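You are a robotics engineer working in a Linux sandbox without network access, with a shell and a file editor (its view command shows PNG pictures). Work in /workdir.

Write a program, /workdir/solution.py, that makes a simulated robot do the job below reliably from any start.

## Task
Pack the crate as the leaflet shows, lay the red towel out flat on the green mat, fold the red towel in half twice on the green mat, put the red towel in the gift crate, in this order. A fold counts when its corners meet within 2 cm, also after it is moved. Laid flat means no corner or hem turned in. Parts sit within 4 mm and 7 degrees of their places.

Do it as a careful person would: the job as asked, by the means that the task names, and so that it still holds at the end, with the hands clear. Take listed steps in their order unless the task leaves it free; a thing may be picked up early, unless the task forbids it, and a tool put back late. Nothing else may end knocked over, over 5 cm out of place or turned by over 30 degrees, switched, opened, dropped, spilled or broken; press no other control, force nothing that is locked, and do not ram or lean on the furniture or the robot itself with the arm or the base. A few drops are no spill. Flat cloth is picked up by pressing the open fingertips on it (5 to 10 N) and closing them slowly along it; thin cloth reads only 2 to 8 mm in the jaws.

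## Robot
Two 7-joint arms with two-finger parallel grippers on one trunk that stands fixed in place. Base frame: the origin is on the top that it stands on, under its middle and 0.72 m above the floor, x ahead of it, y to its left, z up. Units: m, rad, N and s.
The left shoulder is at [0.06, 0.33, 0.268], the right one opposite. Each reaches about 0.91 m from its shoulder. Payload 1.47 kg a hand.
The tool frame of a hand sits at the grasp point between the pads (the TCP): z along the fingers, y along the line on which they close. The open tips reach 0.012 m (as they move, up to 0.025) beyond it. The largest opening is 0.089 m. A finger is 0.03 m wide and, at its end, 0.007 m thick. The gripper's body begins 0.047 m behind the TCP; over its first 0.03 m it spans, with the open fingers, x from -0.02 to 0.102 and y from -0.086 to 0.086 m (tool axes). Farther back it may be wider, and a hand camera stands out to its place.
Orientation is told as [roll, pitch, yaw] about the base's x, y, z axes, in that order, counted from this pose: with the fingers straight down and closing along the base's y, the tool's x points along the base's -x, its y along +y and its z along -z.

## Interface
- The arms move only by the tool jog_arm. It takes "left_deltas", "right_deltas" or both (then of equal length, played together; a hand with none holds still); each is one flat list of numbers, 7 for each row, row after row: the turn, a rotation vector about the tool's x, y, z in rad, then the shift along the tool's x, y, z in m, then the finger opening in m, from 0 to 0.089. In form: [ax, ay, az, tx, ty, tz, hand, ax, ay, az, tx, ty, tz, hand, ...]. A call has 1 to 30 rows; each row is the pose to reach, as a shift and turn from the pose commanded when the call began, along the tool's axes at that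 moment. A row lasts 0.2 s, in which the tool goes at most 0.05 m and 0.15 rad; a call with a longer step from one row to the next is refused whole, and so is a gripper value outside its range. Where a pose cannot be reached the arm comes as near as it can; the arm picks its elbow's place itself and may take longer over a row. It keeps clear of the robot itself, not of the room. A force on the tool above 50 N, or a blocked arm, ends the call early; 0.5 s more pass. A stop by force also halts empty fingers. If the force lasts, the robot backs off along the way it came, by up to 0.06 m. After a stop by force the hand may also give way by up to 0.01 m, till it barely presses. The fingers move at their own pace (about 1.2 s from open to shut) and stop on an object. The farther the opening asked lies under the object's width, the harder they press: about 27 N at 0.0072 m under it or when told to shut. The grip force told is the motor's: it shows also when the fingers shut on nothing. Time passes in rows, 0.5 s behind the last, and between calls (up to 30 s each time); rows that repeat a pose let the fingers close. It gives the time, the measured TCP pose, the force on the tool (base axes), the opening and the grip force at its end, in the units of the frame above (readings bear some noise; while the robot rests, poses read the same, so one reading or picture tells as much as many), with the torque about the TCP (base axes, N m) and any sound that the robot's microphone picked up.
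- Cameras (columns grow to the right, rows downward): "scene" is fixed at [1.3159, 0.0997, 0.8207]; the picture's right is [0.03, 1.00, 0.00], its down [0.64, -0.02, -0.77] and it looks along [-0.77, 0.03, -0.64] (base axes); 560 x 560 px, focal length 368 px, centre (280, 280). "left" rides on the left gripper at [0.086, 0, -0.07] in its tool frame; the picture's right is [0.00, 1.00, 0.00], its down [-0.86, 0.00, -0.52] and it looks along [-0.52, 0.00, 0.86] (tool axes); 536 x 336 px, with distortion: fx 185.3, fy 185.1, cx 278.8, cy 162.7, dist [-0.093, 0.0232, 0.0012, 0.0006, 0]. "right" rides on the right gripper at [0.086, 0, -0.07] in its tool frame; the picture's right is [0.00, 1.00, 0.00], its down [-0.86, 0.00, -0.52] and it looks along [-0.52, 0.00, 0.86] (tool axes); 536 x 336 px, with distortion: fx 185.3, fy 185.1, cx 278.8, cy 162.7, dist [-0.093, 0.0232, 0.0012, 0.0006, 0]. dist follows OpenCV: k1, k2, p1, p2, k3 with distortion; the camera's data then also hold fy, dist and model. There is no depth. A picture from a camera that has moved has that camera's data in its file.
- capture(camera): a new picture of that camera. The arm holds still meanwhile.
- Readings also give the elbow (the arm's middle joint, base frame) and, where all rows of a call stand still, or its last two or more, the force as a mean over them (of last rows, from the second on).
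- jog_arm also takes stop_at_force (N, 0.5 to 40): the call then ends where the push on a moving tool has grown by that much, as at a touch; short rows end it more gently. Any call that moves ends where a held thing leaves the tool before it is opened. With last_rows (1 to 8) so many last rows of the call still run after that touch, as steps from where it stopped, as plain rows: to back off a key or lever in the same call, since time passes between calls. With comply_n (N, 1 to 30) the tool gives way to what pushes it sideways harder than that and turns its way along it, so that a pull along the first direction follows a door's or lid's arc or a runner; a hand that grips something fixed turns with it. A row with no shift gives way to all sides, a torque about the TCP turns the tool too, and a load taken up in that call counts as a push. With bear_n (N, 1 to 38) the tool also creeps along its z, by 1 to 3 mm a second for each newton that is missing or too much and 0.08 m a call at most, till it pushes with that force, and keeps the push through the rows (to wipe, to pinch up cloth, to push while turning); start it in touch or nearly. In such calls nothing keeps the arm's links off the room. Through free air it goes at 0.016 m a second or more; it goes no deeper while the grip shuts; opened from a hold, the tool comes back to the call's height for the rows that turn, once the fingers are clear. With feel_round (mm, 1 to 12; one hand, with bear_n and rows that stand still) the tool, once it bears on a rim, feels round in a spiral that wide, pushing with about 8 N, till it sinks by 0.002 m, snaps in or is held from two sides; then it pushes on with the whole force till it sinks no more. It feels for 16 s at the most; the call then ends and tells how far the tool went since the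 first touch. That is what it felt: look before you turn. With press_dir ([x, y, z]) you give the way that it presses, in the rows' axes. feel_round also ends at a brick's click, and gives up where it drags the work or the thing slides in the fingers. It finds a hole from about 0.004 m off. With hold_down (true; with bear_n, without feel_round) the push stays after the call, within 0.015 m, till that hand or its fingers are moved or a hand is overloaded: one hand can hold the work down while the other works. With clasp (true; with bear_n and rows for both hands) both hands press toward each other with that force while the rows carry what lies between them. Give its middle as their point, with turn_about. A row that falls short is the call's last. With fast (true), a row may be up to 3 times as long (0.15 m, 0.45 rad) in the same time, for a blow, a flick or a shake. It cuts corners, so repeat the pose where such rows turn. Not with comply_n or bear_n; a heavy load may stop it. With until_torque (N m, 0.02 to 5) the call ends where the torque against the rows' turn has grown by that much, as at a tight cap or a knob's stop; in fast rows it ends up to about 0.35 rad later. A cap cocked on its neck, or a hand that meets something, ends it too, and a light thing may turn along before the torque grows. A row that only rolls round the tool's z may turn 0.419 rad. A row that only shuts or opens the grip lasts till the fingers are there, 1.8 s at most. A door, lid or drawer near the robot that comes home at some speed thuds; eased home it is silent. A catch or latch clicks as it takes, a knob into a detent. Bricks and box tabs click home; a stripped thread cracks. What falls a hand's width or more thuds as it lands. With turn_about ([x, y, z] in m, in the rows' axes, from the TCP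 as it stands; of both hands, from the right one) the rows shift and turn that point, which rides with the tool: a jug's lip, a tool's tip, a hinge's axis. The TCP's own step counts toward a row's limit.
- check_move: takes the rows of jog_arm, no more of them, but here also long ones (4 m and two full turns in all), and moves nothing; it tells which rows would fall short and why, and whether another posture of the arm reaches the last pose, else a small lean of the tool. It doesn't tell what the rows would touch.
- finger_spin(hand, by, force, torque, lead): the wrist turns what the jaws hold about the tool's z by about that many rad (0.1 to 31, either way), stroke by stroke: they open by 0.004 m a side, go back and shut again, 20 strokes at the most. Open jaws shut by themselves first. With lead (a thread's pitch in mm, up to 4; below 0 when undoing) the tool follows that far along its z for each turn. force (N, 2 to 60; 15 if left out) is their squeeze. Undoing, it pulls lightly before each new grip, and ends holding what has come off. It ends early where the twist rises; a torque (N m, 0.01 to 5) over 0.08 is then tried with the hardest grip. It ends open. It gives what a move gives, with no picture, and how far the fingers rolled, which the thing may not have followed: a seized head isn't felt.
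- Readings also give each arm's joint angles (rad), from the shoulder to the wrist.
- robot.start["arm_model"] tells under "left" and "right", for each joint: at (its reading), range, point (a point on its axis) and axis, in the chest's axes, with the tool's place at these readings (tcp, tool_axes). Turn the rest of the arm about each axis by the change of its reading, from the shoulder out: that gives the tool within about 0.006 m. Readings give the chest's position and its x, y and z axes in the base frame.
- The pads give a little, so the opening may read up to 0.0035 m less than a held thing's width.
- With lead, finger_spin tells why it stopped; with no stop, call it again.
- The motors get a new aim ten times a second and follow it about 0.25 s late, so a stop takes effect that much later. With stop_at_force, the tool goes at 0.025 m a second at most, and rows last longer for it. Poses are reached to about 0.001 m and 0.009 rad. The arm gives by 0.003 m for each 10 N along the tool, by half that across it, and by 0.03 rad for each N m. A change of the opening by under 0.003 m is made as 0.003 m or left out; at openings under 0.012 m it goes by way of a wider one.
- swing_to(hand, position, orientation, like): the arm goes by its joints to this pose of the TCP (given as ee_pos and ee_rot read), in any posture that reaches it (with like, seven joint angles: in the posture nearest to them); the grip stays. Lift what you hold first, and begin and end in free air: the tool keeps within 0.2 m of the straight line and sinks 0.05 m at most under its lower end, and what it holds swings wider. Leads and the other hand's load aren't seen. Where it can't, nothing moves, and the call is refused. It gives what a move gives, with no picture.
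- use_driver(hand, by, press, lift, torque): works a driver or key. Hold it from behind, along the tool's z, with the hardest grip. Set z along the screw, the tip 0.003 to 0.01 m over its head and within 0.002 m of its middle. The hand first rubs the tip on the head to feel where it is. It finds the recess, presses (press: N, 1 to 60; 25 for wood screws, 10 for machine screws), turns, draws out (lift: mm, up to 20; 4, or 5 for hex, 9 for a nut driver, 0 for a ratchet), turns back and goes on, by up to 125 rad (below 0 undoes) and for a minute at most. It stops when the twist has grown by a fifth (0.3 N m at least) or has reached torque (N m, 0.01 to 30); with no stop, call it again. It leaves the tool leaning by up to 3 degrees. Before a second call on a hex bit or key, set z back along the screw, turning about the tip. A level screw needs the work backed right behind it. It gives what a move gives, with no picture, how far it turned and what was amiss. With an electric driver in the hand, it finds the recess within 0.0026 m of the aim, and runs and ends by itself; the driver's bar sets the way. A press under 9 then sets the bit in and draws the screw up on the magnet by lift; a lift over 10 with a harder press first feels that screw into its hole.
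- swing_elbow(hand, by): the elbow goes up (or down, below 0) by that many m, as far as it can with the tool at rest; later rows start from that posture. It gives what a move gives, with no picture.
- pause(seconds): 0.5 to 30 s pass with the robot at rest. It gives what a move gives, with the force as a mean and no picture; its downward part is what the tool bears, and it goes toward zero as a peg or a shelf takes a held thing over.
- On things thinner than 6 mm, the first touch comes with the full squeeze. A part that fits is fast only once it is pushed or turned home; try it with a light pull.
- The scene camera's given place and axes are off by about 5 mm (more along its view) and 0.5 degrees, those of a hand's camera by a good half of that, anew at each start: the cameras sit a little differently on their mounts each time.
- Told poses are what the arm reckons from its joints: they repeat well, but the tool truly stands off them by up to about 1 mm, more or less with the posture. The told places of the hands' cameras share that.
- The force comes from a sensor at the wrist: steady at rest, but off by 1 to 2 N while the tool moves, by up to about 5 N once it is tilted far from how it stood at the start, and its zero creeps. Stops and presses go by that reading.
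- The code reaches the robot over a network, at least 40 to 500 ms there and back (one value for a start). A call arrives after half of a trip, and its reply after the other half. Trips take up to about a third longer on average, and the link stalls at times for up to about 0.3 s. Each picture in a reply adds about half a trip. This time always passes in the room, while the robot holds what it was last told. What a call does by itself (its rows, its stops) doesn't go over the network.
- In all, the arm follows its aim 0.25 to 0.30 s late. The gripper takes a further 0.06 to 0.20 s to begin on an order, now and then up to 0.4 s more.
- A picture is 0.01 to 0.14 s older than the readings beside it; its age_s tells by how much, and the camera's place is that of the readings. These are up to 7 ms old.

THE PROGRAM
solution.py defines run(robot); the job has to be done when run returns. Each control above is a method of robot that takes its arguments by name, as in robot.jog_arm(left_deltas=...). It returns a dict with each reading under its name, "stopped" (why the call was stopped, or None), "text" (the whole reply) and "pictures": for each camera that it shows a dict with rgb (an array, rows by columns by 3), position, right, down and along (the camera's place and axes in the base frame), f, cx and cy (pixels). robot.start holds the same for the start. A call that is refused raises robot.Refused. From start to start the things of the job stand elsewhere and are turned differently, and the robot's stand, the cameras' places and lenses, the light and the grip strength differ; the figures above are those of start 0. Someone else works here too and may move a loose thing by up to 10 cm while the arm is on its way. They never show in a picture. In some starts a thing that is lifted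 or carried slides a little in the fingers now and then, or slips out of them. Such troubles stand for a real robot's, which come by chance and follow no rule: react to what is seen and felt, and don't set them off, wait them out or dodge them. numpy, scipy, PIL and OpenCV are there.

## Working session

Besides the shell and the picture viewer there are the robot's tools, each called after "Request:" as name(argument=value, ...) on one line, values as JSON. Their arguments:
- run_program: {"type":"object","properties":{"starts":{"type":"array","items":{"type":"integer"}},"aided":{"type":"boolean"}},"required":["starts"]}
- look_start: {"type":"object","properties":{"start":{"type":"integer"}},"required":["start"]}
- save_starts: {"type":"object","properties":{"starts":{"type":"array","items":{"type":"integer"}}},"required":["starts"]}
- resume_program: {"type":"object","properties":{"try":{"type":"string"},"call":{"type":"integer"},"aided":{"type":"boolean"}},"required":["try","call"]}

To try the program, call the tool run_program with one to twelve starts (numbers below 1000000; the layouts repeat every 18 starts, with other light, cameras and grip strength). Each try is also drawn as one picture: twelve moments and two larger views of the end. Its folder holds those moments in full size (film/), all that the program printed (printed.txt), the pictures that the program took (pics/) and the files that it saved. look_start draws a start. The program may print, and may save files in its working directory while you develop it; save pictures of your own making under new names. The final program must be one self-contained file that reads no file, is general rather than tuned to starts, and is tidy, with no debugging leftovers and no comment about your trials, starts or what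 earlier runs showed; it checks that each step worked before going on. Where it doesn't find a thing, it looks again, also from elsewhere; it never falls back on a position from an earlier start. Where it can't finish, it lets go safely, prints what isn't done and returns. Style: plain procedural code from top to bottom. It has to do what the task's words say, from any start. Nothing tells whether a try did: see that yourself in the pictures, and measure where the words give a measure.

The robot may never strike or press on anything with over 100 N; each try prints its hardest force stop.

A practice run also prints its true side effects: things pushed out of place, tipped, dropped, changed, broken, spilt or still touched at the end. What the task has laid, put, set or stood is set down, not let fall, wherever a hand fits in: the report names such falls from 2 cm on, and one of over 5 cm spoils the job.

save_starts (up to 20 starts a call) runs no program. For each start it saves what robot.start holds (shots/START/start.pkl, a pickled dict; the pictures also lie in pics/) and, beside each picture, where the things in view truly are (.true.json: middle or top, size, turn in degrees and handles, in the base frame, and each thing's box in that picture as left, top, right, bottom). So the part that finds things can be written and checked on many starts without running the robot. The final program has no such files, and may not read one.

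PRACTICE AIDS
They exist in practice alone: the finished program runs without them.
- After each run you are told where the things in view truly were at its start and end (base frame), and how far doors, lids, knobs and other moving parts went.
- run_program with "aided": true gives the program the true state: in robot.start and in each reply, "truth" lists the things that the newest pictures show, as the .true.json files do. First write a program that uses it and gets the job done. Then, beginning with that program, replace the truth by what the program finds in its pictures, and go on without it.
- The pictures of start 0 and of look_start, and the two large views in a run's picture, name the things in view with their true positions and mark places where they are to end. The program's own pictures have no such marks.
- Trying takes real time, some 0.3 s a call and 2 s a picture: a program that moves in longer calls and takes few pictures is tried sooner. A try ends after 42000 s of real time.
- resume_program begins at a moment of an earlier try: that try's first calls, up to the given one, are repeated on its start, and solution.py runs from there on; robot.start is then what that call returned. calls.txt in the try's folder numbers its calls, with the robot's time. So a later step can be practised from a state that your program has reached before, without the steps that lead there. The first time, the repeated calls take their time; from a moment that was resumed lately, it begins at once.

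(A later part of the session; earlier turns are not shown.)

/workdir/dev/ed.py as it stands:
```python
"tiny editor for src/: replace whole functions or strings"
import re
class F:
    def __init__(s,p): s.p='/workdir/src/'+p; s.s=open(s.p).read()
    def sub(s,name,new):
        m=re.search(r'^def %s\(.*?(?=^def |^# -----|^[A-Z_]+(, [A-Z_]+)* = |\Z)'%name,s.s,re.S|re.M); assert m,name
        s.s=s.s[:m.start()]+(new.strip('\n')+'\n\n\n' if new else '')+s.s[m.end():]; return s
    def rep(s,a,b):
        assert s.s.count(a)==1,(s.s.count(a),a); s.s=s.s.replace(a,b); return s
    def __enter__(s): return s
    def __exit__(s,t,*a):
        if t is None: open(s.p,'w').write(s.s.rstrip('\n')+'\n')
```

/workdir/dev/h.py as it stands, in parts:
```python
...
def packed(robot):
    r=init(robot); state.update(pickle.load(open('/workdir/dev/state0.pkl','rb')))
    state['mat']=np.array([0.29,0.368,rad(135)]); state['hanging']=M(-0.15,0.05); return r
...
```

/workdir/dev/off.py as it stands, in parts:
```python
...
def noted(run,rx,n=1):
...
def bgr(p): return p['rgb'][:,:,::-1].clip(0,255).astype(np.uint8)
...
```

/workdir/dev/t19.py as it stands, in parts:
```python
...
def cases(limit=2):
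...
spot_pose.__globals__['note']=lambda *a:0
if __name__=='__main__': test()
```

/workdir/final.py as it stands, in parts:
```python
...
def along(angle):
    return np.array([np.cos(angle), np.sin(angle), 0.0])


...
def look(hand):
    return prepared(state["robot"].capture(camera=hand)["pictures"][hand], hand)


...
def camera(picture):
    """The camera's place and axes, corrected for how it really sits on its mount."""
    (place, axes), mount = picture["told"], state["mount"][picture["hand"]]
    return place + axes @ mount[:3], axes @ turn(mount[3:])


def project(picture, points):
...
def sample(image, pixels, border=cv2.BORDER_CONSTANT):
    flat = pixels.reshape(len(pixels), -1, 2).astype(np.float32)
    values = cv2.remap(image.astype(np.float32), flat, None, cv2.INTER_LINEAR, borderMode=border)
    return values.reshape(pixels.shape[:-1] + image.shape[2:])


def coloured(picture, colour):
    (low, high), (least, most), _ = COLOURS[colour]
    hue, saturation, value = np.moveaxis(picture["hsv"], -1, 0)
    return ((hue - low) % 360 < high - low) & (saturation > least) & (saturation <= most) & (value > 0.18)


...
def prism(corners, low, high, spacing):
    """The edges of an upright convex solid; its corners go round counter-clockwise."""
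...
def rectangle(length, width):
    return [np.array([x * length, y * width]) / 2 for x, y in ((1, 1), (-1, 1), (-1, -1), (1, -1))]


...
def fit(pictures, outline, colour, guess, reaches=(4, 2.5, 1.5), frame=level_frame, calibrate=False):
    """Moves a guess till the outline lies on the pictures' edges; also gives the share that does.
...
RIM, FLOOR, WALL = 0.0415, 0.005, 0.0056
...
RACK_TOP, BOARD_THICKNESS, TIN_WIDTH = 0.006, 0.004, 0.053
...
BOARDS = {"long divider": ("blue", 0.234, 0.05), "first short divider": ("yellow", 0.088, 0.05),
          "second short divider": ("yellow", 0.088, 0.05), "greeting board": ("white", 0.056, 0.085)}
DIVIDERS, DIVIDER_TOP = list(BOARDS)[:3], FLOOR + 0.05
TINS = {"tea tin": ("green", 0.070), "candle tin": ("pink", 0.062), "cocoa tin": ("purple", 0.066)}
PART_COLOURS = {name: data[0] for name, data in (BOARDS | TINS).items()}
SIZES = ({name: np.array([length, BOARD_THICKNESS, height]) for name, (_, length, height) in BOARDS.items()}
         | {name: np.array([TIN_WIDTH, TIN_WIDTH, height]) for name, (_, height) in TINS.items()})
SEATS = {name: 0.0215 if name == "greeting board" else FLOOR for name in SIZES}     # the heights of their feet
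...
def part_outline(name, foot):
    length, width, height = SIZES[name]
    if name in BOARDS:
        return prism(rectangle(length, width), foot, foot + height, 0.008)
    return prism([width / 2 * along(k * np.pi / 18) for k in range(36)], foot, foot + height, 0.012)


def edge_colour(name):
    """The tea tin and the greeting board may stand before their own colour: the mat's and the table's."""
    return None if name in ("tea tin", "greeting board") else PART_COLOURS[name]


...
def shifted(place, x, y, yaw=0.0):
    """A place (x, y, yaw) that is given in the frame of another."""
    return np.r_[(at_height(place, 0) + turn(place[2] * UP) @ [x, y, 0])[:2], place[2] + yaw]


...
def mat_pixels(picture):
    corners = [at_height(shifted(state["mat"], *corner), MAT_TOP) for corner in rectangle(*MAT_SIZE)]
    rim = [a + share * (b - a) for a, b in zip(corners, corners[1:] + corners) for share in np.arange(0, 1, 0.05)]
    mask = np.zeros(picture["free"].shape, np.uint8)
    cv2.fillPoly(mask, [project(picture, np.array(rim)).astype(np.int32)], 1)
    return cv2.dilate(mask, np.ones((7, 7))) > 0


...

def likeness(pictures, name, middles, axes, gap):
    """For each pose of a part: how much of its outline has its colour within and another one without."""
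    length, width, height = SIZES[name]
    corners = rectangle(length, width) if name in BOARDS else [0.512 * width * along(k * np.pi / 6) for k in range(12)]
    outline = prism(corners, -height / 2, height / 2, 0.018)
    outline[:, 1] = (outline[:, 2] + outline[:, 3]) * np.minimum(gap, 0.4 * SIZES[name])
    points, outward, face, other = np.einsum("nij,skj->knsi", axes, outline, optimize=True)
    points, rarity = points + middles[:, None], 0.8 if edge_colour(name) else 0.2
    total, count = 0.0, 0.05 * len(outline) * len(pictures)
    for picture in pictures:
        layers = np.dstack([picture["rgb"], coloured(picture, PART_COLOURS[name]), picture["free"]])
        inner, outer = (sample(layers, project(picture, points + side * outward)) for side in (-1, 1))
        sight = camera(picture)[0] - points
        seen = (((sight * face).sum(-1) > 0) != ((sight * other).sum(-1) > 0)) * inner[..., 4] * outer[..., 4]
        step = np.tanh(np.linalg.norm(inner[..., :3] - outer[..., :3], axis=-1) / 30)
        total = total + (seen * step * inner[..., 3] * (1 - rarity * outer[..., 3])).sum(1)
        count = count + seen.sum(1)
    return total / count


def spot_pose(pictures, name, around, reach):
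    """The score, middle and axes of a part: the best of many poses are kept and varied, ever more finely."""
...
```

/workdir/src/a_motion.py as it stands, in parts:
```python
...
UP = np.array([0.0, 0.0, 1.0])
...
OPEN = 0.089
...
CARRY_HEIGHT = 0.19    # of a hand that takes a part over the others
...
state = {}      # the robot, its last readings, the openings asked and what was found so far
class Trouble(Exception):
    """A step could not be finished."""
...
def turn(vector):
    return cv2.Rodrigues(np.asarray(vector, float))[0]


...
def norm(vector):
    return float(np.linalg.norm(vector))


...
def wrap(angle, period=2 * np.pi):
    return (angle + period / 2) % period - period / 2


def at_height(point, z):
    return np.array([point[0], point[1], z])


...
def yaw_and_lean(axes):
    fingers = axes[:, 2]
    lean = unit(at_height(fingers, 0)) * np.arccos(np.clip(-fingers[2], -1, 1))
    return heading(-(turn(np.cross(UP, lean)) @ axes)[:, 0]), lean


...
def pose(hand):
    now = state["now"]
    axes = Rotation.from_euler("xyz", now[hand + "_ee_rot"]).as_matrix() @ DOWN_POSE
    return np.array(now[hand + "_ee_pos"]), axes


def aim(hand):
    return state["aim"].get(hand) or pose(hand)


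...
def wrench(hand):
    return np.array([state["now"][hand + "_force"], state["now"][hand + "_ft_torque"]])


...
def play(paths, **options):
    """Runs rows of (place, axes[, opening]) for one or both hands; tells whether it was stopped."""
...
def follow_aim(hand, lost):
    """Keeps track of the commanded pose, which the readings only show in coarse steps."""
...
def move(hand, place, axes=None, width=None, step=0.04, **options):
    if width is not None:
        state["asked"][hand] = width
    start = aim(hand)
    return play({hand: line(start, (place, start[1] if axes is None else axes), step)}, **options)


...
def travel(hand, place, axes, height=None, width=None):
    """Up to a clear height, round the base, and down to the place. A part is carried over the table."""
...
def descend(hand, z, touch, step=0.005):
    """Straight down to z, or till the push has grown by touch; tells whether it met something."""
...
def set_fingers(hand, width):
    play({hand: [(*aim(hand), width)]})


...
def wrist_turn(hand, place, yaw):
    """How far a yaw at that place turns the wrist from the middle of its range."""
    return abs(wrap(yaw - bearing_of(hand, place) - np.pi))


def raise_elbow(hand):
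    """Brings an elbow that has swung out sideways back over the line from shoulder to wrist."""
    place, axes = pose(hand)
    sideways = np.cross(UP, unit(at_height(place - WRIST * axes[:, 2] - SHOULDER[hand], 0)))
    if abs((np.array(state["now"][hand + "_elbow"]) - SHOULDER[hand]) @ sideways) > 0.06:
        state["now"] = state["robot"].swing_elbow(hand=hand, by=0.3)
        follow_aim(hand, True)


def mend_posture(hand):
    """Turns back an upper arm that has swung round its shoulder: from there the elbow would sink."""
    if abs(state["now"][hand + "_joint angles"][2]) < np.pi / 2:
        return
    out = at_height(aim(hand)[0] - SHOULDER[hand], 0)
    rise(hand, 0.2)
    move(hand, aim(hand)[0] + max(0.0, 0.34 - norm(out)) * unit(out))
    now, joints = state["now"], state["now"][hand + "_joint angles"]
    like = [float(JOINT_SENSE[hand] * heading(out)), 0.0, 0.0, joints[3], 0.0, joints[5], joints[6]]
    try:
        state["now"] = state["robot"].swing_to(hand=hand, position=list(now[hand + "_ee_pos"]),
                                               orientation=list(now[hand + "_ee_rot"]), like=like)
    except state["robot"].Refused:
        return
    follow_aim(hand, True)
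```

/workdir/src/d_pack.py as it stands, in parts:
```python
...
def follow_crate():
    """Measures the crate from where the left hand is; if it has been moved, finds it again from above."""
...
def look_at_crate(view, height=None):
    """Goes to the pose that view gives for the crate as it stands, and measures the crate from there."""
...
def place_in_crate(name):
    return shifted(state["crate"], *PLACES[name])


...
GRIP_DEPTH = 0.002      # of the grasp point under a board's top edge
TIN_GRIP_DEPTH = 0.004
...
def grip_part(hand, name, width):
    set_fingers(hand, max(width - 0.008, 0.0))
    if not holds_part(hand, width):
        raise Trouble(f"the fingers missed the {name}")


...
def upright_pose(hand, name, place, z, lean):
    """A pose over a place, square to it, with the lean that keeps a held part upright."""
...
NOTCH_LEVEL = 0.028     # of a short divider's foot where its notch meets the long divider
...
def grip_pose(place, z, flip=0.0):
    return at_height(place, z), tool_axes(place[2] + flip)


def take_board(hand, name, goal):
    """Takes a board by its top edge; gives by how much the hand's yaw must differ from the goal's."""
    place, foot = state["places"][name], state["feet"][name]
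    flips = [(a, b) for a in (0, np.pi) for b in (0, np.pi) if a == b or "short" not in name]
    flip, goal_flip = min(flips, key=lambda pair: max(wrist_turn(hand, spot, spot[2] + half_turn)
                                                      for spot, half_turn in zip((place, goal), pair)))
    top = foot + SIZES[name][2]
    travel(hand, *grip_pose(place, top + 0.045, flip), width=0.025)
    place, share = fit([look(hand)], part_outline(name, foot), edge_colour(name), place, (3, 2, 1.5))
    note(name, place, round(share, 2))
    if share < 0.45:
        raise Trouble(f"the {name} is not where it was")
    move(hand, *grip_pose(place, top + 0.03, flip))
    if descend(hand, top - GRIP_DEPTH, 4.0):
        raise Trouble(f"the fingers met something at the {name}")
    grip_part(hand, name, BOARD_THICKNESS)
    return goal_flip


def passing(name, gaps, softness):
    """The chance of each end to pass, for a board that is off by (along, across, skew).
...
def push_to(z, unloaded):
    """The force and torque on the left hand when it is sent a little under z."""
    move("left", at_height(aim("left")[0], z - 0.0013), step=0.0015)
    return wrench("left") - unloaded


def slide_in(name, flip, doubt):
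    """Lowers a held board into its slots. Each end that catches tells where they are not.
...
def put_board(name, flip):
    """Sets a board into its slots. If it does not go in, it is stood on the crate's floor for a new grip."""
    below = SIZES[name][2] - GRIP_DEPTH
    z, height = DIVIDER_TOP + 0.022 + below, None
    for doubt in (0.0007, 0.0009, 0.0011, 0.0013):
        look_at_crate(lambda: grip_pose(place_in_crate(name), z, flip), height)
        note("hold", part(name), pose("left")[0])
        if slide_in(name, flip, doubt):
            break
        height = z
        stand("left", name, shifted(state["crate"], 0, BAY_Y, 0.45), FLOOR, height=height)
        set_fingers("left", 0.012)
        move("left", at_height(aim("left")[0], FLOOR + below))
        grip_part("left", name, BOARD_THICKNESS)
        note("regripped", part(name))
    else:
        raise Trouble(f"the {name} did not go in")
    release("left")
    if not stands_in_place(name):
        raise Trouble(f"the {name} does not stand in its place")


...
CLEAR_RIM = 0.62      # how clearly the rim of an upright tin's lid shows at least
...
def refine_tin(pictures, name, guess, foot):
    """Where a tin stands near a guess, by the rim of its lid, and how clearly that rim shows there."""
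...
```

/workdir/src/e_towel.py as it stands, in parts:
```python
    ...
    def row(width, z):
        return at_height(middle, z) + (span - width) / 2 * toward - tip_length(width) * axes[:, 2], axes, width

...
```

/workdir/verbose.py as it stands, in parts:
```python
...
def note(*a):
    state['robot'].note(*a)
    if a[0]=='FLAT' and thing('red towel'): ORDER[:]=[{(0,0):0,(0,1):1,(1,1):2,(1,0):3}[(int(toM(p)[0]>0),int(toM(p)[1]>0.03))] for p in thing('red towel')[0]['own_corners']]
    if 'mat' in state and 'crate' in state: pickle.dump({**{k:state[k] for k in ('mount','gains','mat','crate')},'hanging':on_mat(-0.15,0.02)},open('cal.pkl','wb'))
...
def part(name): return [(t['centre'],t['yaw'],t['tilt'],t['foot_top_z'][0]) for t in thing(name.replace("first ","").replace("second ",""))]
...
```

View /workdir/viz/a.png

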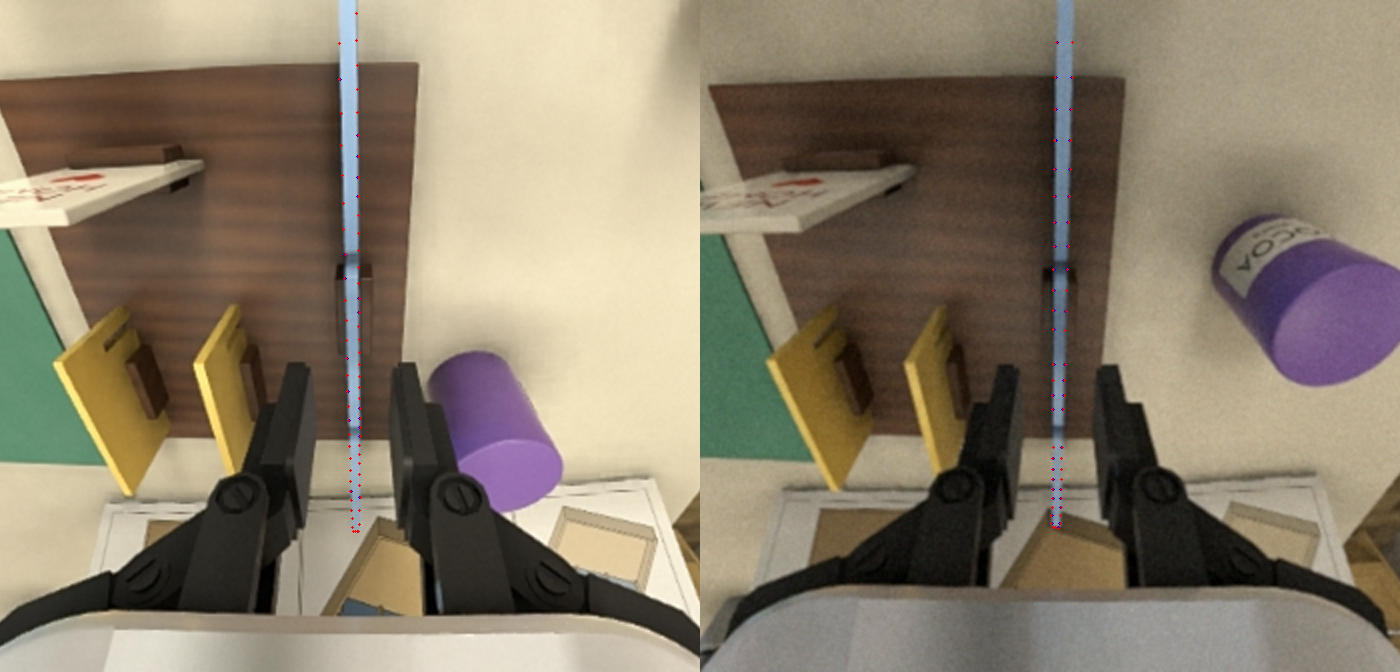

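```bash
cd /workdir && grep -n -m1 "# hold" runs/140_start1034/log.txt; awk '/^# hold/{k++} k>=1&&k<=2' runs/140_start1034/log.txt | cut -c1-200 | head -40; echo; grep -h "^# \(hold\|foot\|IN\|regr\)" runs/140_start1030/log.txt runs/140_start1013/log.txt | cut -c1-110 | head -60
```

```text
61:# hold [([-0.002, 0.616, 0.101], -45.0, 0, 0.076)] [-0.0041  0.6175  0.1237]
# hold [([-0.002, 0.616, 0.101], -45.0, 0, 0.076)] [-0.0041  0.6175  0.1237]
49 jog_a t=85.5 (1) l n=2 p=[-0.0042, 0.6176, 0.1237] r=[-0.004, 0.0, -0.782] F=[0.0, 0.4, 0.2] T=[-0.06, 0.0, 0.0] w=0.0039 g=21.4 q=[-1.28, -0.51, -0.54, 2.78, -0.35, 0.84, 0.84]  
50 jog_a t=86.8 (2) l n=3 p=[-0.0045, 0.6179, 0.1194] r=[-0.004, 0.0, -0.782] F=[0.0, 0.3, 0.0] T=[-0.04, 0.0, 0.0] w=0.0039 g=21.3 q=[-1.28, -0.5, -0.55, 2.79, -0.35, 0.82, 0.84]  
51 jog_a t=93.6 (9) l n=30 p=[-0.0048, 0.6183, 0.0846] r=[0.004, -0.002, -0.784] F=[-0.3, 0.5, 1.0] T=[-0.12, -0.07, -0.01] w=0.0039 g=20.8 q=[-1.26, -0.39, -0.6, 2.83, -0.34, 0.66, 0.82] {'stop_at_fo
52 jog_a t=94.4 (1) l n=1 p=[-0.0047, 0.6181, 0.0842] r=[0.004, -0.002, -0.784] F=[-0.2, 0.6, 1.6] T=[-0.14, -0.07, -0.01] w=0.0039 g=20.7 q=[-1.26, -0.38, -0.6, 2.83, -0.34, 0.66, 0.81]  
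# foot 0.0366 [-0.6965  0.0843  0.0033] 1.4 -0.11
53 check_move every row is in reach
54 jog_a t=96.7 (3) l n=8 p=[0.0638, 0.6862, 0.0836] r=[-0.002, 0.002, -0.338] F=[0.0, 0.0, -0.2] T=[-0.02, 0.0, 0.0] w=0.0039 g=20.9 q=[-1.16, -0.12, -0.41, 2.64, -0.09, 0.62, 1.31]  
55 jog_a t=101.0 (5) l n=27 p=[0.0639, 0.6866, 0.0524] r=[0.0, 0.0, -0.335] F=[0.2, 0.0, 1.0] T=[0.0, 0.09, 0.01] w=0.0039 g=20.5 q=[-1.14, -0.02, -0.42, 2.66, -0.02, 0.5, 1.26] {'stop_at_force': 3.0}
56 jog_a t=102.6 (2) l n=1 p=[0.0639, 0.6856, 0.0522] r=[0.0, 0.0, -0.335] F=[0.1, 0.3, 0.3] T=[-0.05, 0.02, 0.0] w=0.012 g=0.1 q=[-1.14, -0.02, -0.42, 2.66, -0.02, 0.5, 1.26]  
57 jog_a t=103.4 (1) l n=1 p=[0.0639, 0.6856, 0.0522] r=[0.0, 0.0, -0.335] F=[0.2, 0.3, 0.7] T=[-0.05, 0.04, 0.0] w=0.012 g=0.0 q=[-1.14, -0.02, -0.42, 2.66, -0.02, 0.5, 1.26]  
58 jog_a t=104.6 (2) l n=1 p=[0.0637, 0.6856, 0.0532] r=[0.0, 0.0, -0.335] F=[0.0, 0.3, 0.2] T=[-0.05, 0.0, 0.0] w=0.0039 g=20.3 q=[-1.14, -0.02, -0.42, 2.66, -0.02, 0.51, 1.26]  
# regripped [([0.066, 0.685, 0.03], -19.0, 0, 0.005)]
59 jog_a t=106.4 (3) l n=6 p=[-0.0034, 0.6164, 0.1245] r=[0.005, -0.002, -0.784] F=[0.5, 0.2, -0.4] T=[-0.04, 0.07, 0.0] w=0.0039 g=21.0 q=[-1.27, -0.52, -0.56, 2.79, -0.35, 0.84, 0.84]  
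60 swing t=107.5 (1) l n=0 p=[-0.0033, 0.6176, 0.1247] r=[0.004, -0.002, -0.782] F=[0.2, 0.3, 0.0] T=[-0.05, 0.04, 0.0] w=0.0039 g=20.7 q=[-1.43, -0.48, -0.39, 2.79, -0.24, 0.82, 0.75] {'by': 0.3} ['l
61 capture {'camera': 'left'}
# crate [  35.3144  657.033  5498.9778] 0.95
# hold [([-0.002, 0.616, 0.102], -45.0, 0, 0.076)] [-0.0033  0.6176  0.1247]
62 jog_a t=108.7 (1) l n=2 p=[-0.0046, 0.6174, 0.1247] r=[-0.004, 0.005, -0.782] F=[0.1, 0.2, 0.0] T=[-0.04, 0.02, 0.0] w=0.0039 g=21.1 q=[-1.43, -0.48, -0.38, 2.79, -0.25, 0.82, 0.76]  
63 jog_a t=109.9 (1) l n=3 p=[-0.0045, 0.6173, 0.1208] r=[-0.004, 0.003, -0.782] F=[-0.1, 0.3, -0.2] T=[-0.04, -0.01, 0.0] w=0.0039 g=21.3 q=[-1.43, -0.48, -0.39, 2.8, -0.25, 0.8, 0.76]  
64 jog_a t=116.4 (8) l n=30 p=[-0.0047, 0.6178, 0.0879] r=[-0.004, 0.003, -0.782] F=[0.0, 0.3, 0.1] T=[-0.05, 0.01, 0.0] w=0.0039 g=20.6 q=[-1.42, -0.37, -0.41, 2.84, -0.25, 0.66, 0.75] {'stop_at_forc
65 jog_a t=117.2 (1) l n=1 p=[-0.0048, 0.618, 0.0874] r=[-0.001, 0.002, -0.782] F=[0.0, 0.6, 0.9] T=[-0.11, -0.04, 0.0] w=0.0039 g=21.1 q=[-1.41, -0.37, -0.42, 2.83, -0.24, 0.66, 0.75]  
# foot 0.0399 [-0.9272 -0.313   0.2584] 0.9 -0.09
66 jog_a t=118.2 (1) l n=2 p=[-0.0044, 0.6173, 0.0916] r=[-0.001, 0.004, -0.782] F=[0.2, 0.1, -0.2] T=[-0.02, 0.03, -0.01] w=0.0039 g=20.9 q=[-1.42, -0.39, -0.41, 2.83, -0.25, 0.68, 0.75]  
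67 jog_a t=119.6 (2) l n=3 p=[-0.0046, 0.6169, 0.0871] r=[0.0, 0.002, -0.782] F=[0.0, 0.5, 0.4] T=[0.0, -0.04, -0.01] w=0.0039 g=21.0 q=[-1.42, -0.37, -0.42, 2.84, -0.24, 0.66, 0.74]  
68 jog_a t=123.2 (5) l n=30 p=[-0.0045, 0.617, 0.0716] r=[0.0, -0.002, -0.784] F=[0.1, 0.2, 1.1] T=[-0.1, -0.11, -0.02] w=0.0039 g=20.5 q=[-1.4, -0.31, -0.44, 2.85, -0.23, 0.59, 0.73] {'stop_at_force'
69 jog_a t=124.0 (1) l n=1 p=[-0.0045, 0.6171, 0.0716] r=[0.0, -0.002, -0.784] F=[-0.1, -0.5, 3.4] T=[-0.12, -0.1, -0.01] w=0.0039 g=21.3 q=[-1.4, -0.31, -0.44, 2.85, -0.23, 0.59, 0.74]  
# foot 0.0236 [ 0.1127 -0.69    0.0243] 3.6 -0.16
70 check_move every row is in reach
71 jog_a t=126.3 (3) l n=8 p=[0.0643, 0.6857, 0.0823] r=[0.002, -0.002, -0.337] F=[-0.2, -0.4, 0.0] T=[0.05, -0.01, 0.0] w=0.0039 g=21.5 q=[-1.32, -0.12, -0.24, 2.64, -0.04, 0.61, 1.28]  
72 jog_a t=130.4 (5) l n=27 p=[0.0644, 0.6859, 0.0531] r=[0.002, 0.002, -0.337] F=[0.3, 0.1, 0.9] T=[0.01, 0.12, 0.0] w=0.0039 g=21.2 q=[-1.31, -0.02, -0.25, 2.66, -0.01, 0.5, 1.26] {'stop_at_force': 
73 jog_a t=131.6 (2) l n=1 p=[0.0644, 0.6858, 0.0531] r=[0.002, 0.002, -0.337] F=[0.3, 0.2, 0.2] T=[-0.03, 0.05, 0.0] w=0.012 g=0.2 q=[-1.31, -0.02, -0.25, 2.66, -0.01, 0.5, 1.26]  
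74 jog_a t=132.4 (1) l n=1 p=[0.0644, 0.6859, 0.0531] r=[0.002, 0.002, -0.337] F=[0.0, 0.3, 0.1] T=[-0.04, 0.01, 0.0] w=0.012 g=0.0 q=[-1.31, -0.02, -0.25, 2.66, -0.01, 0.5, 1.26]  
75 jog_a t=133.6 (1) l n=1 p=[0.0644, 0.6858, 0.053] r=[0.002, 0.002, -0.337] F=[0.2, -0.1, 0.4] T=[-0.04, -0.05, -0.01] w=0.0039 g=20.4 q=[-1.31, -0.02, -0.25, 2.66, -0.01, 0.5, 1.26]  
# regripped [([0.066, 0.685, 0.03], -19.0, 0, 0.005)]
76 jog_a t=135.4 (3) l n=6 p=[-0.0035, 0.6172, 0.1248] r=[0.0, -0.002, -0.782] F=[0.1, 0.6, 0.1] T=[-0.08, 0.01, -0.01] w=0.0039 g=21.1 q=[-1.4, -0.49, -0.42, 2.79, -0.26, 0.83, 0.77]  
77 capture {'camera': 'left'}
# crate [  34.8461  656.7574 5499.4012] 0.94

# hold [([-0.003, 0.618, 0.104], -45.0, 0, 0.079)] [-0.0025  0.617   0.1262]
# foot 0.041 [-1.3843 -0.1636 -0.0384] 2.6 -0.0
# foot 0.041 [-0.3219  0.8952 -0.0384] 4.3 -0.09
# IN long divider 0.0044 [-0.0314 -0.8444 -0.3538]
# hold [([0.47, 0.067, 0.031], -135.0, 0, 0.006), ([-0.054, 0.622, 0.103], -135.0, 0, 0.077)] [-0.0536  0.6221
# IN first short divider 0.0046 [0.3522 0.2392 0.2484]
# hold [([0.0, 0.566, 0.102], -135.0, 0, 0.077), ([-0.055, 0.621, 0.03], -135.0, 0, 0.005)] [-0.0001  0.5656  
# IN second short divider 0.0052 [0.4679 0.0527 0.0796]
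# hold [([-0.064, 0.553, 0.119], -45.0, 0, 0.076)] [-0.0644  0.553   0.16  ]
# foot 0.0422 [-0.4006 -0.2908  0.1441] 2.9 -0.01
# foot 0.0422 [-0.3027  0.2069 -0.1079] 2.2 0.05
# foot 0.0422 [-0.5006  0.4661 -0.0518] 2.7 -0.01
# foot 0.0422 [-0.6611 -0.7105 -0.1079] 2.0 0.04
# foot 0.0422 [-0.4838  0.6539  0.2001] 3.5 0.07
# foot 0.0422 [-0.5796  1.0071  0.0043] 4.0 0.02
# foot 0.0422 [ 0.1271  1.3603 -0.0519] 4.6 0.02
# foot 0.038 [-0.382  -1.0877  0.004 ] 1.2 0.15
# regripped [([0.066, 0.685, 0.048], -19.0, 0, 0.005)]
# hold [([-0.065, 0.554, 0.119], -45.0, 0, 0.077)] [-0.065   0.5544  0.1594]
# foot 0.0404 [-0.7086 -0.2419 -0.0092] -0.1 0.01
# foot 0.0404 [-0.701   0.4652 -0.0092] 3.2 -0.1
# foot 0.0379 [-0.1475 -0.6722 -0.0092] 0.2 0.03
# IN greeting board 0.0219 [-0.002  -0.7255 -0.027 ]
# hold [([-0.002, 0.617, 0.09], -45.0, 0, 0.065)] [-0.003   0.6181  0.1243]
# foot 0.0536 [-0.033   0.1819  0.3417] 0.6 -0.06
# foot 0.052 [-0.7195  0.3957 -0.9453] 0.8 0.13
# foot 0.052 [ 0.1351 -0.0748  0.3425] 2.2 -0.2
# regripped [([0.065, 0.686, 0.03], -19.0, 0, 0.005)]
# hold [([-0.003, 0.617, 0.102], -45.0, 0, 0.076)] [-0.0043  0.6176  0.1245]
# IN long divider 0.0056 [ 0.0242 -0.1891  0.0207]
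# hold [([0.47, 0.067, 0.031], -135.0, 0, 0.006), ([-0.058, 0.618, 0.103], -135.0, 0, 0.078)] [-0.0552  0.6204
# foot 0.0409 [-0.1487  1.2313 -0.014 ] 2.6 0.07
# foot 0.0409 [0.2956 0.0253 0.0301] 2.3 0.13
# foot 0.0409 [ 1.332  -0.4468  0.03  ] 1.6 0.12
# foot 0.0409 [1.5217 0.6838 0.03  ] 2.6 0.15
# foot 0.0409 [ 1.0245 -1.2237  0.0301] 2.5 0.01
# foot 0.0409 [2.0868 0.3014 0.5141] 2.7 0.09
# foot 0.0409 [0.7463 1.5088 0.0741] 3.2 0.12
# foot 0.0409 [2.7516 1.5749 0.0301] 3.1 0.1
# foot 0.0409 [ 1.3532 -1.1794  0.0301] 1.9 0.11
# IN first short divider 0.0039 [ 2.9641 -0.0612 -0.0846]
# hold [([0.001, 0.566, 0.097], -135.0, 1, 0.072), ([-0.056, 0.621, 0.03], -135.0, 0, 0.005)] [0.0009 0.5662 0
# IN second short divider 0.0109 [ 0.4327 -0.1336 -0.1455]
# hold [([-0.066, 0.555, 0.108], -45.0, 0, 0.066)] [-0.0661  0.555   0.1598]
# foot 0.033 [-0.0234 -0.4912  0.0359] 2.6 0.04
# regripped [([0.064, 0.686, 0.048], -19.0, 0, 0.005)]
# hold [([-0.065, 0.556, 0.118], -45.0, 0, 0.076)] [-0.0652  0.5546  0.1589]
# IN greeting board 0.0223 [ 0.2834 -0.1204  0.0267]
```

```bash
cd /workdir && python - <<'E'
import sys; sys.path.insert(0,'dev')
from ed import F
with F('a_motion.py') as f:
    f.rep('''def raise_elbow(hand):''','''def come_to_rest(hand):
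    """An arm that has swung by its joints still moves a little when the call ends."""
    state["now"] = state["robot"].pause(seconds=1.0)
    follow_aim(hand, True)


def raise_elbow(hand):''')
    f.rep('''        state["now"] = state["robot"].swing_elbow(hand=hand, by=0.3)
        follow_aim(hand, True)''','''        state["robot"].swing_elbow(hand=hand, by=0.3)
        come_to_rest(hand)''')
    f.rep('''        state["now"] = state["robot"].swing_to(hand=hand, position=list(now[hand + "_ee_pos"]),
                                               orientation=list(now[hand + "_ee_rot"]), like=like)
    except state["robot"].Refused:
        return
    follow_aim(hand, True)''','''        state["robot"].swing_to(hand=hand, position=list(now[hand + "_ee_pos"]),
                                orientation=list(now[hand + "_ee_rot"]), like=like)
    except state["robot"].Refused:
        return
    come_to_rest(hand)''')
with F('d_pack.py') as f:
    f.rep('''    top = foot + SIZES[name][2]
    travel(hand, *grip_pose(place, top + 0.045, flip), width=0.025)
    place, share = fit([look(hand)], part_outline(name, foot), edge_colour(name), place, (3, 2, 1.5))
''','''    crosswise = min((np.pi / 2, -np.pi / 2), key=lambda side: wrist_turn(hand, place, place[2] + side))
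    top, pictures = foot + SIZES[name][2], []
    for side in (crosswise, flip) if "long" in name else (flip,):       # both its ends show only from the side
        travel(hand, *grip_pose(place, top + 0.045, side), 0.0 if pictures else None, 0.025)
        pictures.append(look(hand))
    place, share = fit(pictures, part_outline(name, foot), edge_colour(name), place, (3, 2, 1.5))
''')
    f.sub('push_to','''def push_to(z, unloaded, yaw):
    """The force and torque on the left hand, in a board's axes, when it is sent a little under z; or None.

    A long board that rests on one end turns in the fingers before it bears much.
    """
    move("left", at_height(aim("left")[0], z - 0.0013), step=0.0015)
    push, torque = (wrench("left") - unloaded) @ turn(yaw * UP)
    return (push, torque) if push[2] > (0.5 if abs(torque[1]) > 0.07 else 1.1) else None
''')
    f.sub('slide_in','''def slide_in(name, flip, slots, belief):
    """Lowers a held board into the likeliest of the slots. Each end that catches tells where they are not.

    Gives up where the board catches at a height that shows it to have slid or tipped in the fingers.
    """
    _, length, height = BOARDS[name]
    place, foot = place_in_crate(name), height - GRIP_DEPTH
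    chances = passing(name, slots[:, None] - slots, 0.0003)
    suits = chances[..., 0] * (chances[..., 1] + 0.5 * ("short" in name))
    z = aim("left")[0][2] - 0.003
    for _ in range(14):
        x, y, skew = slots[np.argmax(suits @ belief)]
        play({"left": [(at_height(aim("left")[0], z + 0.003), aim("left")[1]),
                       grip_pose(shifted(place, x, y, 2 * skew / length), z + 0.003, flip)]})
        unloaded = wrench("left")
        load = push_to(z, unloaded, place[2])
        if not load:
            descend("left", SEATS[name] + foot - 0.004, 1.8, step=0.0012)
            z = pose("left")[0][2]
            if z - foot < SEATS[name] + 0.011:
                note("IN", name, round(z - foot, 4), np.array([x, y, skew]) * 1e3)
                return True
            load = push_to(z, unloaded, place[2])
        if not load:
            note("free", round(z - foot, 4))
            continue
        (tcp, axes), (push, torque) = pose("left"), load
        off = (tcp + foot * axes[:, 2] - at_height(place, 0)) @ turn(place[2] * UP)
        off[2] = wrap(yaw_and_lean(axes)[0] - place[2], np.pi) * length / 2
        note("foot", round(z - foot, 4), off * 1e3, round(push[2], 1), round(torque[1], 2))
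        back, front = passing(name, off - slots, 0.00015).T
        contact = -(torque[1] + foot * push[0]) / push[2] / length
        if z - foot > RIM + (0.004 if "long" in name else 0.01):
            break
        if "short" not in name:
            belief *= (1 - 0.95 * back * (contact < 0.27)) * (1 - 0.95 * front * (contact > -0.27))
        elif abs(z - foot - NOTCH_LEVEL - 0.003) < 0.007:
            belief *= (0.05 + back) * (1 - 0.95 * front)
            continue
        elif z - foot > NOTCH_LEVEL:
            belief *= 1 - 0.95 * back
        if z - foot < RIM - 0.0035:
            break
    return False
''')
    f.rep('''    z, height = DIVIDER_TOP + 0.022 + below, None
    for doubt in (0.0007, 0.0009, 0.0011, 0.0013):
''','''    z, height = DIVIDER_TOP + 0.022 + below, None
    slots = state["chance"].normal(size=(700, 3)) * [1.3, 1, 2.4 * SIZES[name][0]]
    slots, belief = slots * np.geomspace(0.0005, 0.0013, len(slots))[:, None], np.ones(len(slots))
    for _ in range(6):
''')
    f.rep('''        if slide_in(name, flip, doubt):
            break
        height = z
''','''        if slide_in(name, flip, slots, belief):
            break
        height, belief = z if name in DIVIDERS else CARRY_HEIGHT, belief ** 0.7
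''')
    f.sub('put_tin','''def leave_tin(name):
    set_fingers("left", TIN_WIDTH + 0.006)
    move("left", at_height(aim("left")[0], FLOOR + SIZES[name][2] + 0.066), step=0.02)


def centre_tin(name, lean=0.0):
    """From over its cell, shifts a tin by its top till it stands in the middle."""
    for _ in range(4):
        picture = follow_crate() or look("left")
        goal = place_in_crate(name)
        seen, share = refine_tin([picture], name, goal, FLOOR)
        note("check", name, (seen - goal[:2]) * 1e3, round(share, 2), part(name))
        if share < CLEAR_RIM:
            break
        if norm(seen - goal[:2]) < 0.0028:
            return
        move("left", at_height(seen, FLOOR + SIZES[name][2] + 0.036), width=0.066)
        descend("left", DIVIDER_TOP + 0.025 + 0.015 * lean, 3.0, step=0.003)
        grip_part("left", name, TIN_WIDTH)
        move("left", at_height(goal, aim("left")[0][2] + 0.002), step=0.002)
        descend("left", aim("left")[0][2] - 0.004, 3.0, step=0.001)
        leave_tin(name)
    raise Trouble(f"the {name} does not stand in its place")


def put_tin(name, lean):
    z = FLOOR + SIZES[name][2] - TIN_GRIP_DEPTH
    look_at_crate(lambda: upright_pose("left", name, place_in_crate(name), z + 0.075, lean))
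    move("left", at_height(place_in_crate(name), z + 0.068))
    descend("left", z - 0.004, 3.0, step=0.003)
    note(name, "down", round(pose("left")[0][2] - z, 4))
    if pose("left")[0][2] > z + 0.025:
        raise Trouble(f"the {name} did not go into its cell")
    leave_tin(name)
    centre_tin(name, lean)


def check_tins():
    """Puts right a tin that was shifted while the later parts were packed."""
    def over(name):
        return grip_pose(place_in_crate(name), 0.145, np.pi / 2)

    state["asked"]["left"] = OPEN
    look_at_crate(lambda: over("candle tin"))
    picture = look("left")
    for name in TINS:
        seen, share = refine_tin([picture], name, place_in_crate(name), FLOOR)
        note("last check", name, (seen - place_in_crate(name)[:2]) * 1e3, round(share, 2), part(name))
        if share > CLEAR_RIM and norm(seen - place_in_crate(name)[:2]) > 0.0032:
            travel("left", *over(name), 0.0)
            centre_tin(name)
''')
E
cd dev && timeout 550 python t19.py
```

```text
133_start1013 tea tin [ 0.536 -0.08   0.026] 89 | 0.73 err  1 tilt 86 0.73 err  1 tilt 86 rim 0.44 3.1s
133_start1015 tea tin [ 0.524 -0.043  0.038] 0 | 0.52 err  4 tilt  8 0.52 err  4 tilt  8 rim 0.71 3.0s
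133_start1016 candle tin [0.773 0.112 0.031] 0 | 0.54 err 13 tilt 39 0.55 err 13 tilt 38 rim 0.79 2.6s
133_start1016 candle tin [0.276 0.187 0.029] 89 | 0.70 err  0 tilt 89 0.69 err  0 tilt 89 rim 0.51 2.7s
133_start1016 candle tin [0.262 0.196 0.034] 0 | 0.72 err  0 tilt  0 0.72 err  0 tilt  0 rim 0.89 2.6s
140_start1023 candle tin [0.676 0.08  0.031] 0 | 0.72 err  0 tilt  0 0.72 err  1 tilt  1 rim 0.72 2.6s
140_start1024 candle tin [0.703 0.149 0.031] 0 | 0.62 err  1 tilt  1 0.62 err  1 tilt  1 rim 0.71 2.6s
140_start1026 tea tin [ 0.738 -0.011  0.035] 0 | 0.57 err 15 tilt 38 0.57 err 15 tilt 43 rim 0.73 3.1s
140_start1026 tea tin [0.298 0.181 0.029] 89 | 0.49 err 71 tilt 70 0.49 err 74 tilt 77 rim 0.46 3.2s
140_start1026 tea tin [0.268 0.21  0.029] 89 | 0.46 err 24 tilt 37 0.46 err 24 tilt 36 rim 0.52 3.4s
140_start1028 tea tin [0.604 0.276 0.035] 0 | 0.58 err  1 tilt  2 0.58 err  1 tilt  2 rim 0.66 3.2s
140_start1033 tea tin [ 0.539 -0.067  0.038] 0 | 0.47 err 21 tilt 18 0.47 err 20 tilt 18 rim 0.67 3.0s
```

```bash
cd /workdir/dev && cat > t21.py <<'E'
from t19 import *
import t19
G=spot_pose.__globals__
def mk(soft,label,floor,rar,cap=False):
    def likeness(pictures, name, middles, axes, gap):
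        length, width, height = SIZES[name]
        corners = rectangle(length, width) if name in BOARDS else [0.512 * width * along(k * np.pi / 6) for k in range(12)]
        outline = prism(corners, -height / 2, height / 2, 0.018)
        outline[:, 1] = (outline[:, 2] + outline[:, 3]) * np.minimum(gap, 0.4 * SIZES[name])
        points, outward, face, other = np.einsum("nij,skj->knsi", axes, outline, optimize=True)
        points, rarity = points + middles[:, None], 0.8 if edge_colour(name) else rar
        total, count = 0.0, 0.05 * len(outline) * len(pictures)
        for picture in pictures:
            key=(name,label)
            if key not in picture:
                own=coloured(picture, PART_COLOURS[name])
                if label&2 and name=='tea tin':
                    mat = own & mat_pixels(picture)
                    if mat.any():
                        tint = cv2.blur(picture["rgb"] / (picture["rgb"][..., 1:2] + 1), (3, 3))
                        own = own*np.where(mat,np.clip(0.3+np.linalg.norm(tint - np.median(tint[mat], 0), axis=-1)/0.1,0,1),1)
                picture[key]=own
            own=picture[key]
            layers = np.dstack([picture["rgb"], own, picture["free"]])
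            inner, outer = (sample(layers, project(picture, points + side * outward)) for side in (-1, 1))
            sight = camera(picture)[0] - points
            seen = (((sight * face).sum(-1) > 0) != ((sight * other).sum(-1) > 0)) * inner[..., 4] * outer[..., 4]
            d=np.linalg.norm(inner[..., :3] - outer[..., :3], axis=-1)
            step = np.tanh(d / 30) if soft==0 else d/(d+soft)
            total = total + (seen * step * inner[..., 3] * (1 - rarity * outer[..., 3])).sum(1)
            count = count + seen.sum(1)
        return total / count*((points[...,2].min(1)>-0.002-gap) if floor else 1)
    return likeness
C=[c for c in cases() if c[0][-4:] in('1026','1033','1015') or c[3][0]>0.77]
if __name__=='__main__':
  for cfg in [(0,0,1,0.2),(8,0,1,0.2),(8,2,1,0.5),(0,2,1,0.5)]:
    G['likeness']=mk(*cfg); print(cfg,end=' ')
    for run,name,fs,T,tilt in C:
        noted(run,'xxxx'); P=[load(f) for f in fs]; around=np.mean([p['told'][0] for p in P],0)
        s,m,ax=spot_pose(P,name,around,0.3); print('| %.2f e%2d t%2d/%2d'%(s,norm(m-T)*1e3,np.degrees(np.arccos(abs(ax[2,2]))),tilt),end=' ')
    print()
  ims=[]
  for run,name,fs,T,tilt in C[3:5]:
    noted(run,'xxxx'); row=[]
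    for f in fs:
        p=load(f); u=project(p,T).astype(int); im=cv2.copyMakeBorder(bgr(p),70,70,70,70,0)[u[1]:u[1]+140,u[0]:u[0]+140]; row.append(cv2.resize(im,None,fx=2.5,fy=2.5))
    ims.append(np.hstack(row))
  cv2.imwrite('/workdir/viz/a.png',np.vstack(ims))
E
python t21.py
```

```text
(0, 0, 1, 0.2) | 0.51 e 5 t 7/ 0 | 0.51 e16 t48/ 0 | 0.56 e15 t38/ 0 | 0.36 e43 t38/89 | 0.41 e60 t33/89 | 0.47 e13 t32/ 0 
(8, 0, 1, 0.2) | 0.55 e 4 t 7/ 0 | 0.47 e13 t39/ 0 | 0.54 e15 t36/ 0 | 0.40 e40 t39/89 | 0.46 e48 t29/89 | 0.52 e13 t34/ 0 
(8, 2, 1, 0.5) | 0.46 e 3 t 7/ 0 | 0.48 e16 t48/ 0 | 0.53 e15 t38/ 0 | 0.37 e342 t87/89 | 0.44 e 1 t89/89 | 0.42 e 8 t23/ 0 
(0, 2, 1, 0.5) | 0.44 e 4 t 7/ 0 | 0.52 e16 t47/ 0 | 0.55 e15 t36/ 0 | 0.35 e342 t87/89 | 0.41 e 1 t89/89 | 0.40 e 8 t23/ 0 
```

View /workdir/viz/a.png

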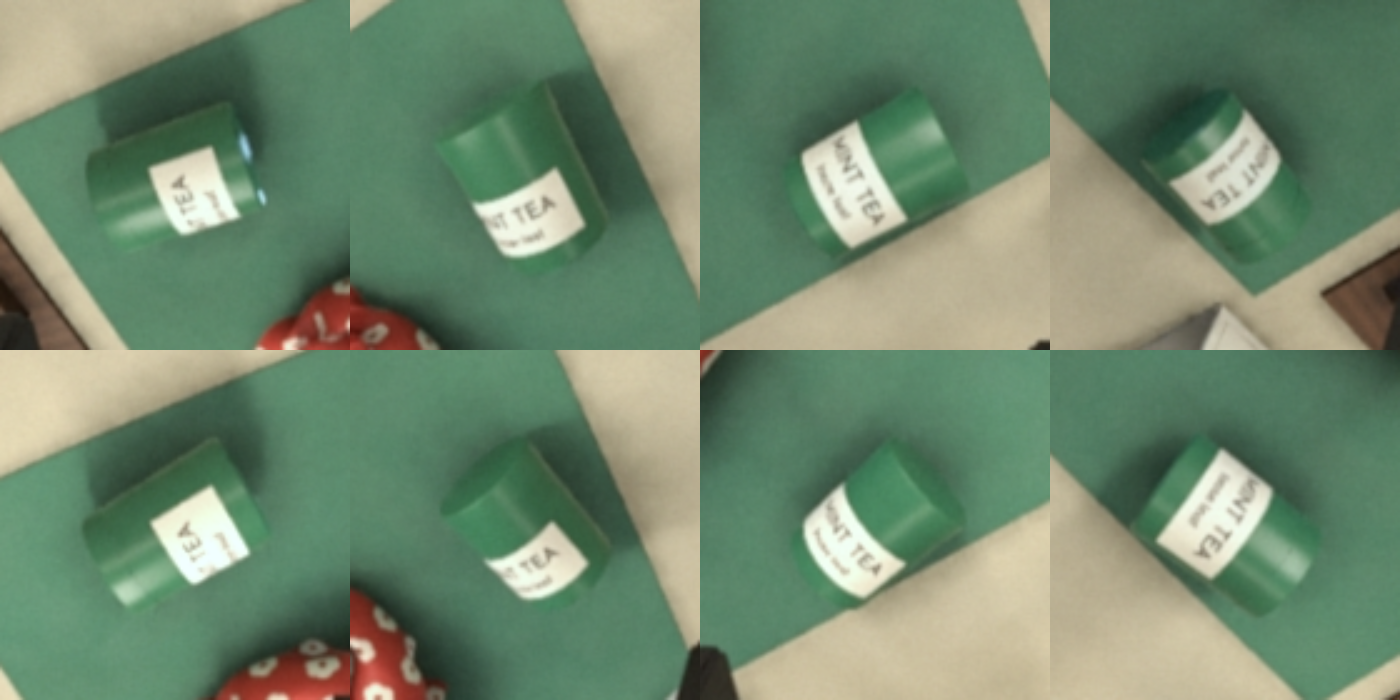

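```bash
cd /workdir/dev && cat > t22.py <<'E'
from t19 import *
G=spot_pose.__globals__
def own_map(picture,name,lo,sc):
    own=coloured(picture, PART_COLOURS[name])*1.0
    mat=ndimage.binary_erosion(mat_pixels(picture),iterations=4,border_value=1)
    if name=='tea tin' and (own*mat).any():
        tint = cv2.blur(picture["rgb"] / (picture["rgb"][..., 1:2] + 1), (3, 3))
        odd=np.clip(lo+np.linalg.norm(tint - np.median(tint[own*mat>0], 0), axis=-1)/sc,0,1)
        own=odd*np.maximum(own,mat&(picture['hsv'][...,1]<0.3)&(picture['hsv'][...,2]>0.5))
    return own
def mk(soft,lo,sc,rar,base):
    def likeness(pictures, name, middles, axes, gap):
        length, width, height = SIZES[name]
        corners = rectangle(length, width) if name in BOARDS else [0.512 * width * along(k * np.pi / 6) for k in range(12)]
        outline = prism(corners, -height / 2, height / 2, 0.018)
        outline[:, 1] = (outline[:, 2] + outline[:, 3]) * np.minimum(gap, 0.4 * SIZES[name])
        points, outward, face, other = np.einsum("nij,skj->knsi", axes, outline, optimize=True)
        points = points + middles[:, None]
        total, count = 0.0, 0.05 * len(outline) * len(pictures)
        for picture in pictures:
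            if name not in picture: picture[name]=np.dstack([picture["rgb"], own_map(picture,name,lo,sc), picture["free"]]).astype(np.float32)
            inner, outer = (sample(picture[name], project(picture, points + side * outward)) for side in (-1, 1))
            sight = camera(picture)[0] - points
            seen = (((sight * face).sum(-1) > 0) != ((sight * other).sum(-1) > 0)) * inner[..., 4] * outer[..., 4]
            d=np.linalg.norm(inner[..., :3] - outer[..., :3], axis=-1)
            step = np.tanh(d / soft)
            total = total + (seen * step * inner[..., 3] * (1 - rar * outer[..., 3])).sum(1)
            count = count + seen.sum(1)
        return total / count*(points[...,2].min(1)>-0.002-gap)
    return likeness
C=[c for c in cases() if c[1]=='tea tin']
for cfg in [(30,0,0.1,0.8,0),(12,0,0.1,0.8,0),(12,0.2,0.1,0.8,0),(12,-0.2,0.06,0.8,0)]:
    G['likeness']=mk(*cfg); print(cfg,end=' ')
    for run,name,fs,T,tilt in C:
        noted(run,'xxxx'); P=[load(f) for f in fs]; around=np.mean([p['told'][0] for p in P],0)
        s,m,ax=spot_pose(P,name,around,0.3); print('| %.2f e%2d t%2d/%2d'%(s,norm(m-T)*1e3,np.degrees(np.arccos(abs(ax[2,2]))),tilt),end=' ')
    print()
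ims=[]
for run,name,fs,T,tilt in C[3:5]+C[-1:]:
    noted(run,'xxxx'); row=[]
    for f in fs:
        p=load(f); u=project(p,T).astype(int); im=cv2.copyMakeBorder((own_map(p,name,0,0.1)*255).astype(np.uint8),70,70,70,70,0)[u[1]:u[1]+140,u[0]:u[0]+140]; row.append(cv2.resize(im,None,fx=1.8,fy=1.8))
    ims.append(np.hstack(row))
cv2.imwrite('/workdir/viz/a.png',np.vstack(ims))
E
python t22.py
```

```text
(30, 0, 0.1, 0.8, 0) | 0.60 e 1 t88/89 | 0.42 e 2 t 1/ 0 | 0.51 e15 t35/ 0 | 0.44 e 1 t87/89 | 0.51 e 1 t89/89 | 0.51 e 1 t 2/ 0 | 0.36 e 2 t 3/ 0 
(12, 0, 0.1, 0.8, 0) | 0.64 e 1 t88/89 | 0.55 e 1 t 1/ 0 | 0.52 e15 t35/ 0 | 0.60 e 2 t87/89 | 0.66 e 1 t89/89 | 0.54 e 1 t 2/ 0 | 0.51 e 1 t 3/ 0 
(12, 0.2, 0.1, 0.8, 0) | 0.70 e 1 t86/89 | 0.53 e 1 t 0/ 0 | 0.54 e15 t36/ 0 | 0.51 e 1 t88/89 | 0.58 e 1 t89/89 | 0.58 e 1 t 3/ 0 | 0.48 e 2 t 3/ 0 
(12, -0.2, 0.06, 0.8, 0) | 0.70 e 1 t88/89 | 0.64 e 1 t 0/ 0 | 0.54 e14 t37/ 0 | 0.66 e 2 t87/89 | 0.73 e 1 t89/89 | 0.58 e 1 t 2/ 0 | 0.59 e 2 t 4/ 0 
```

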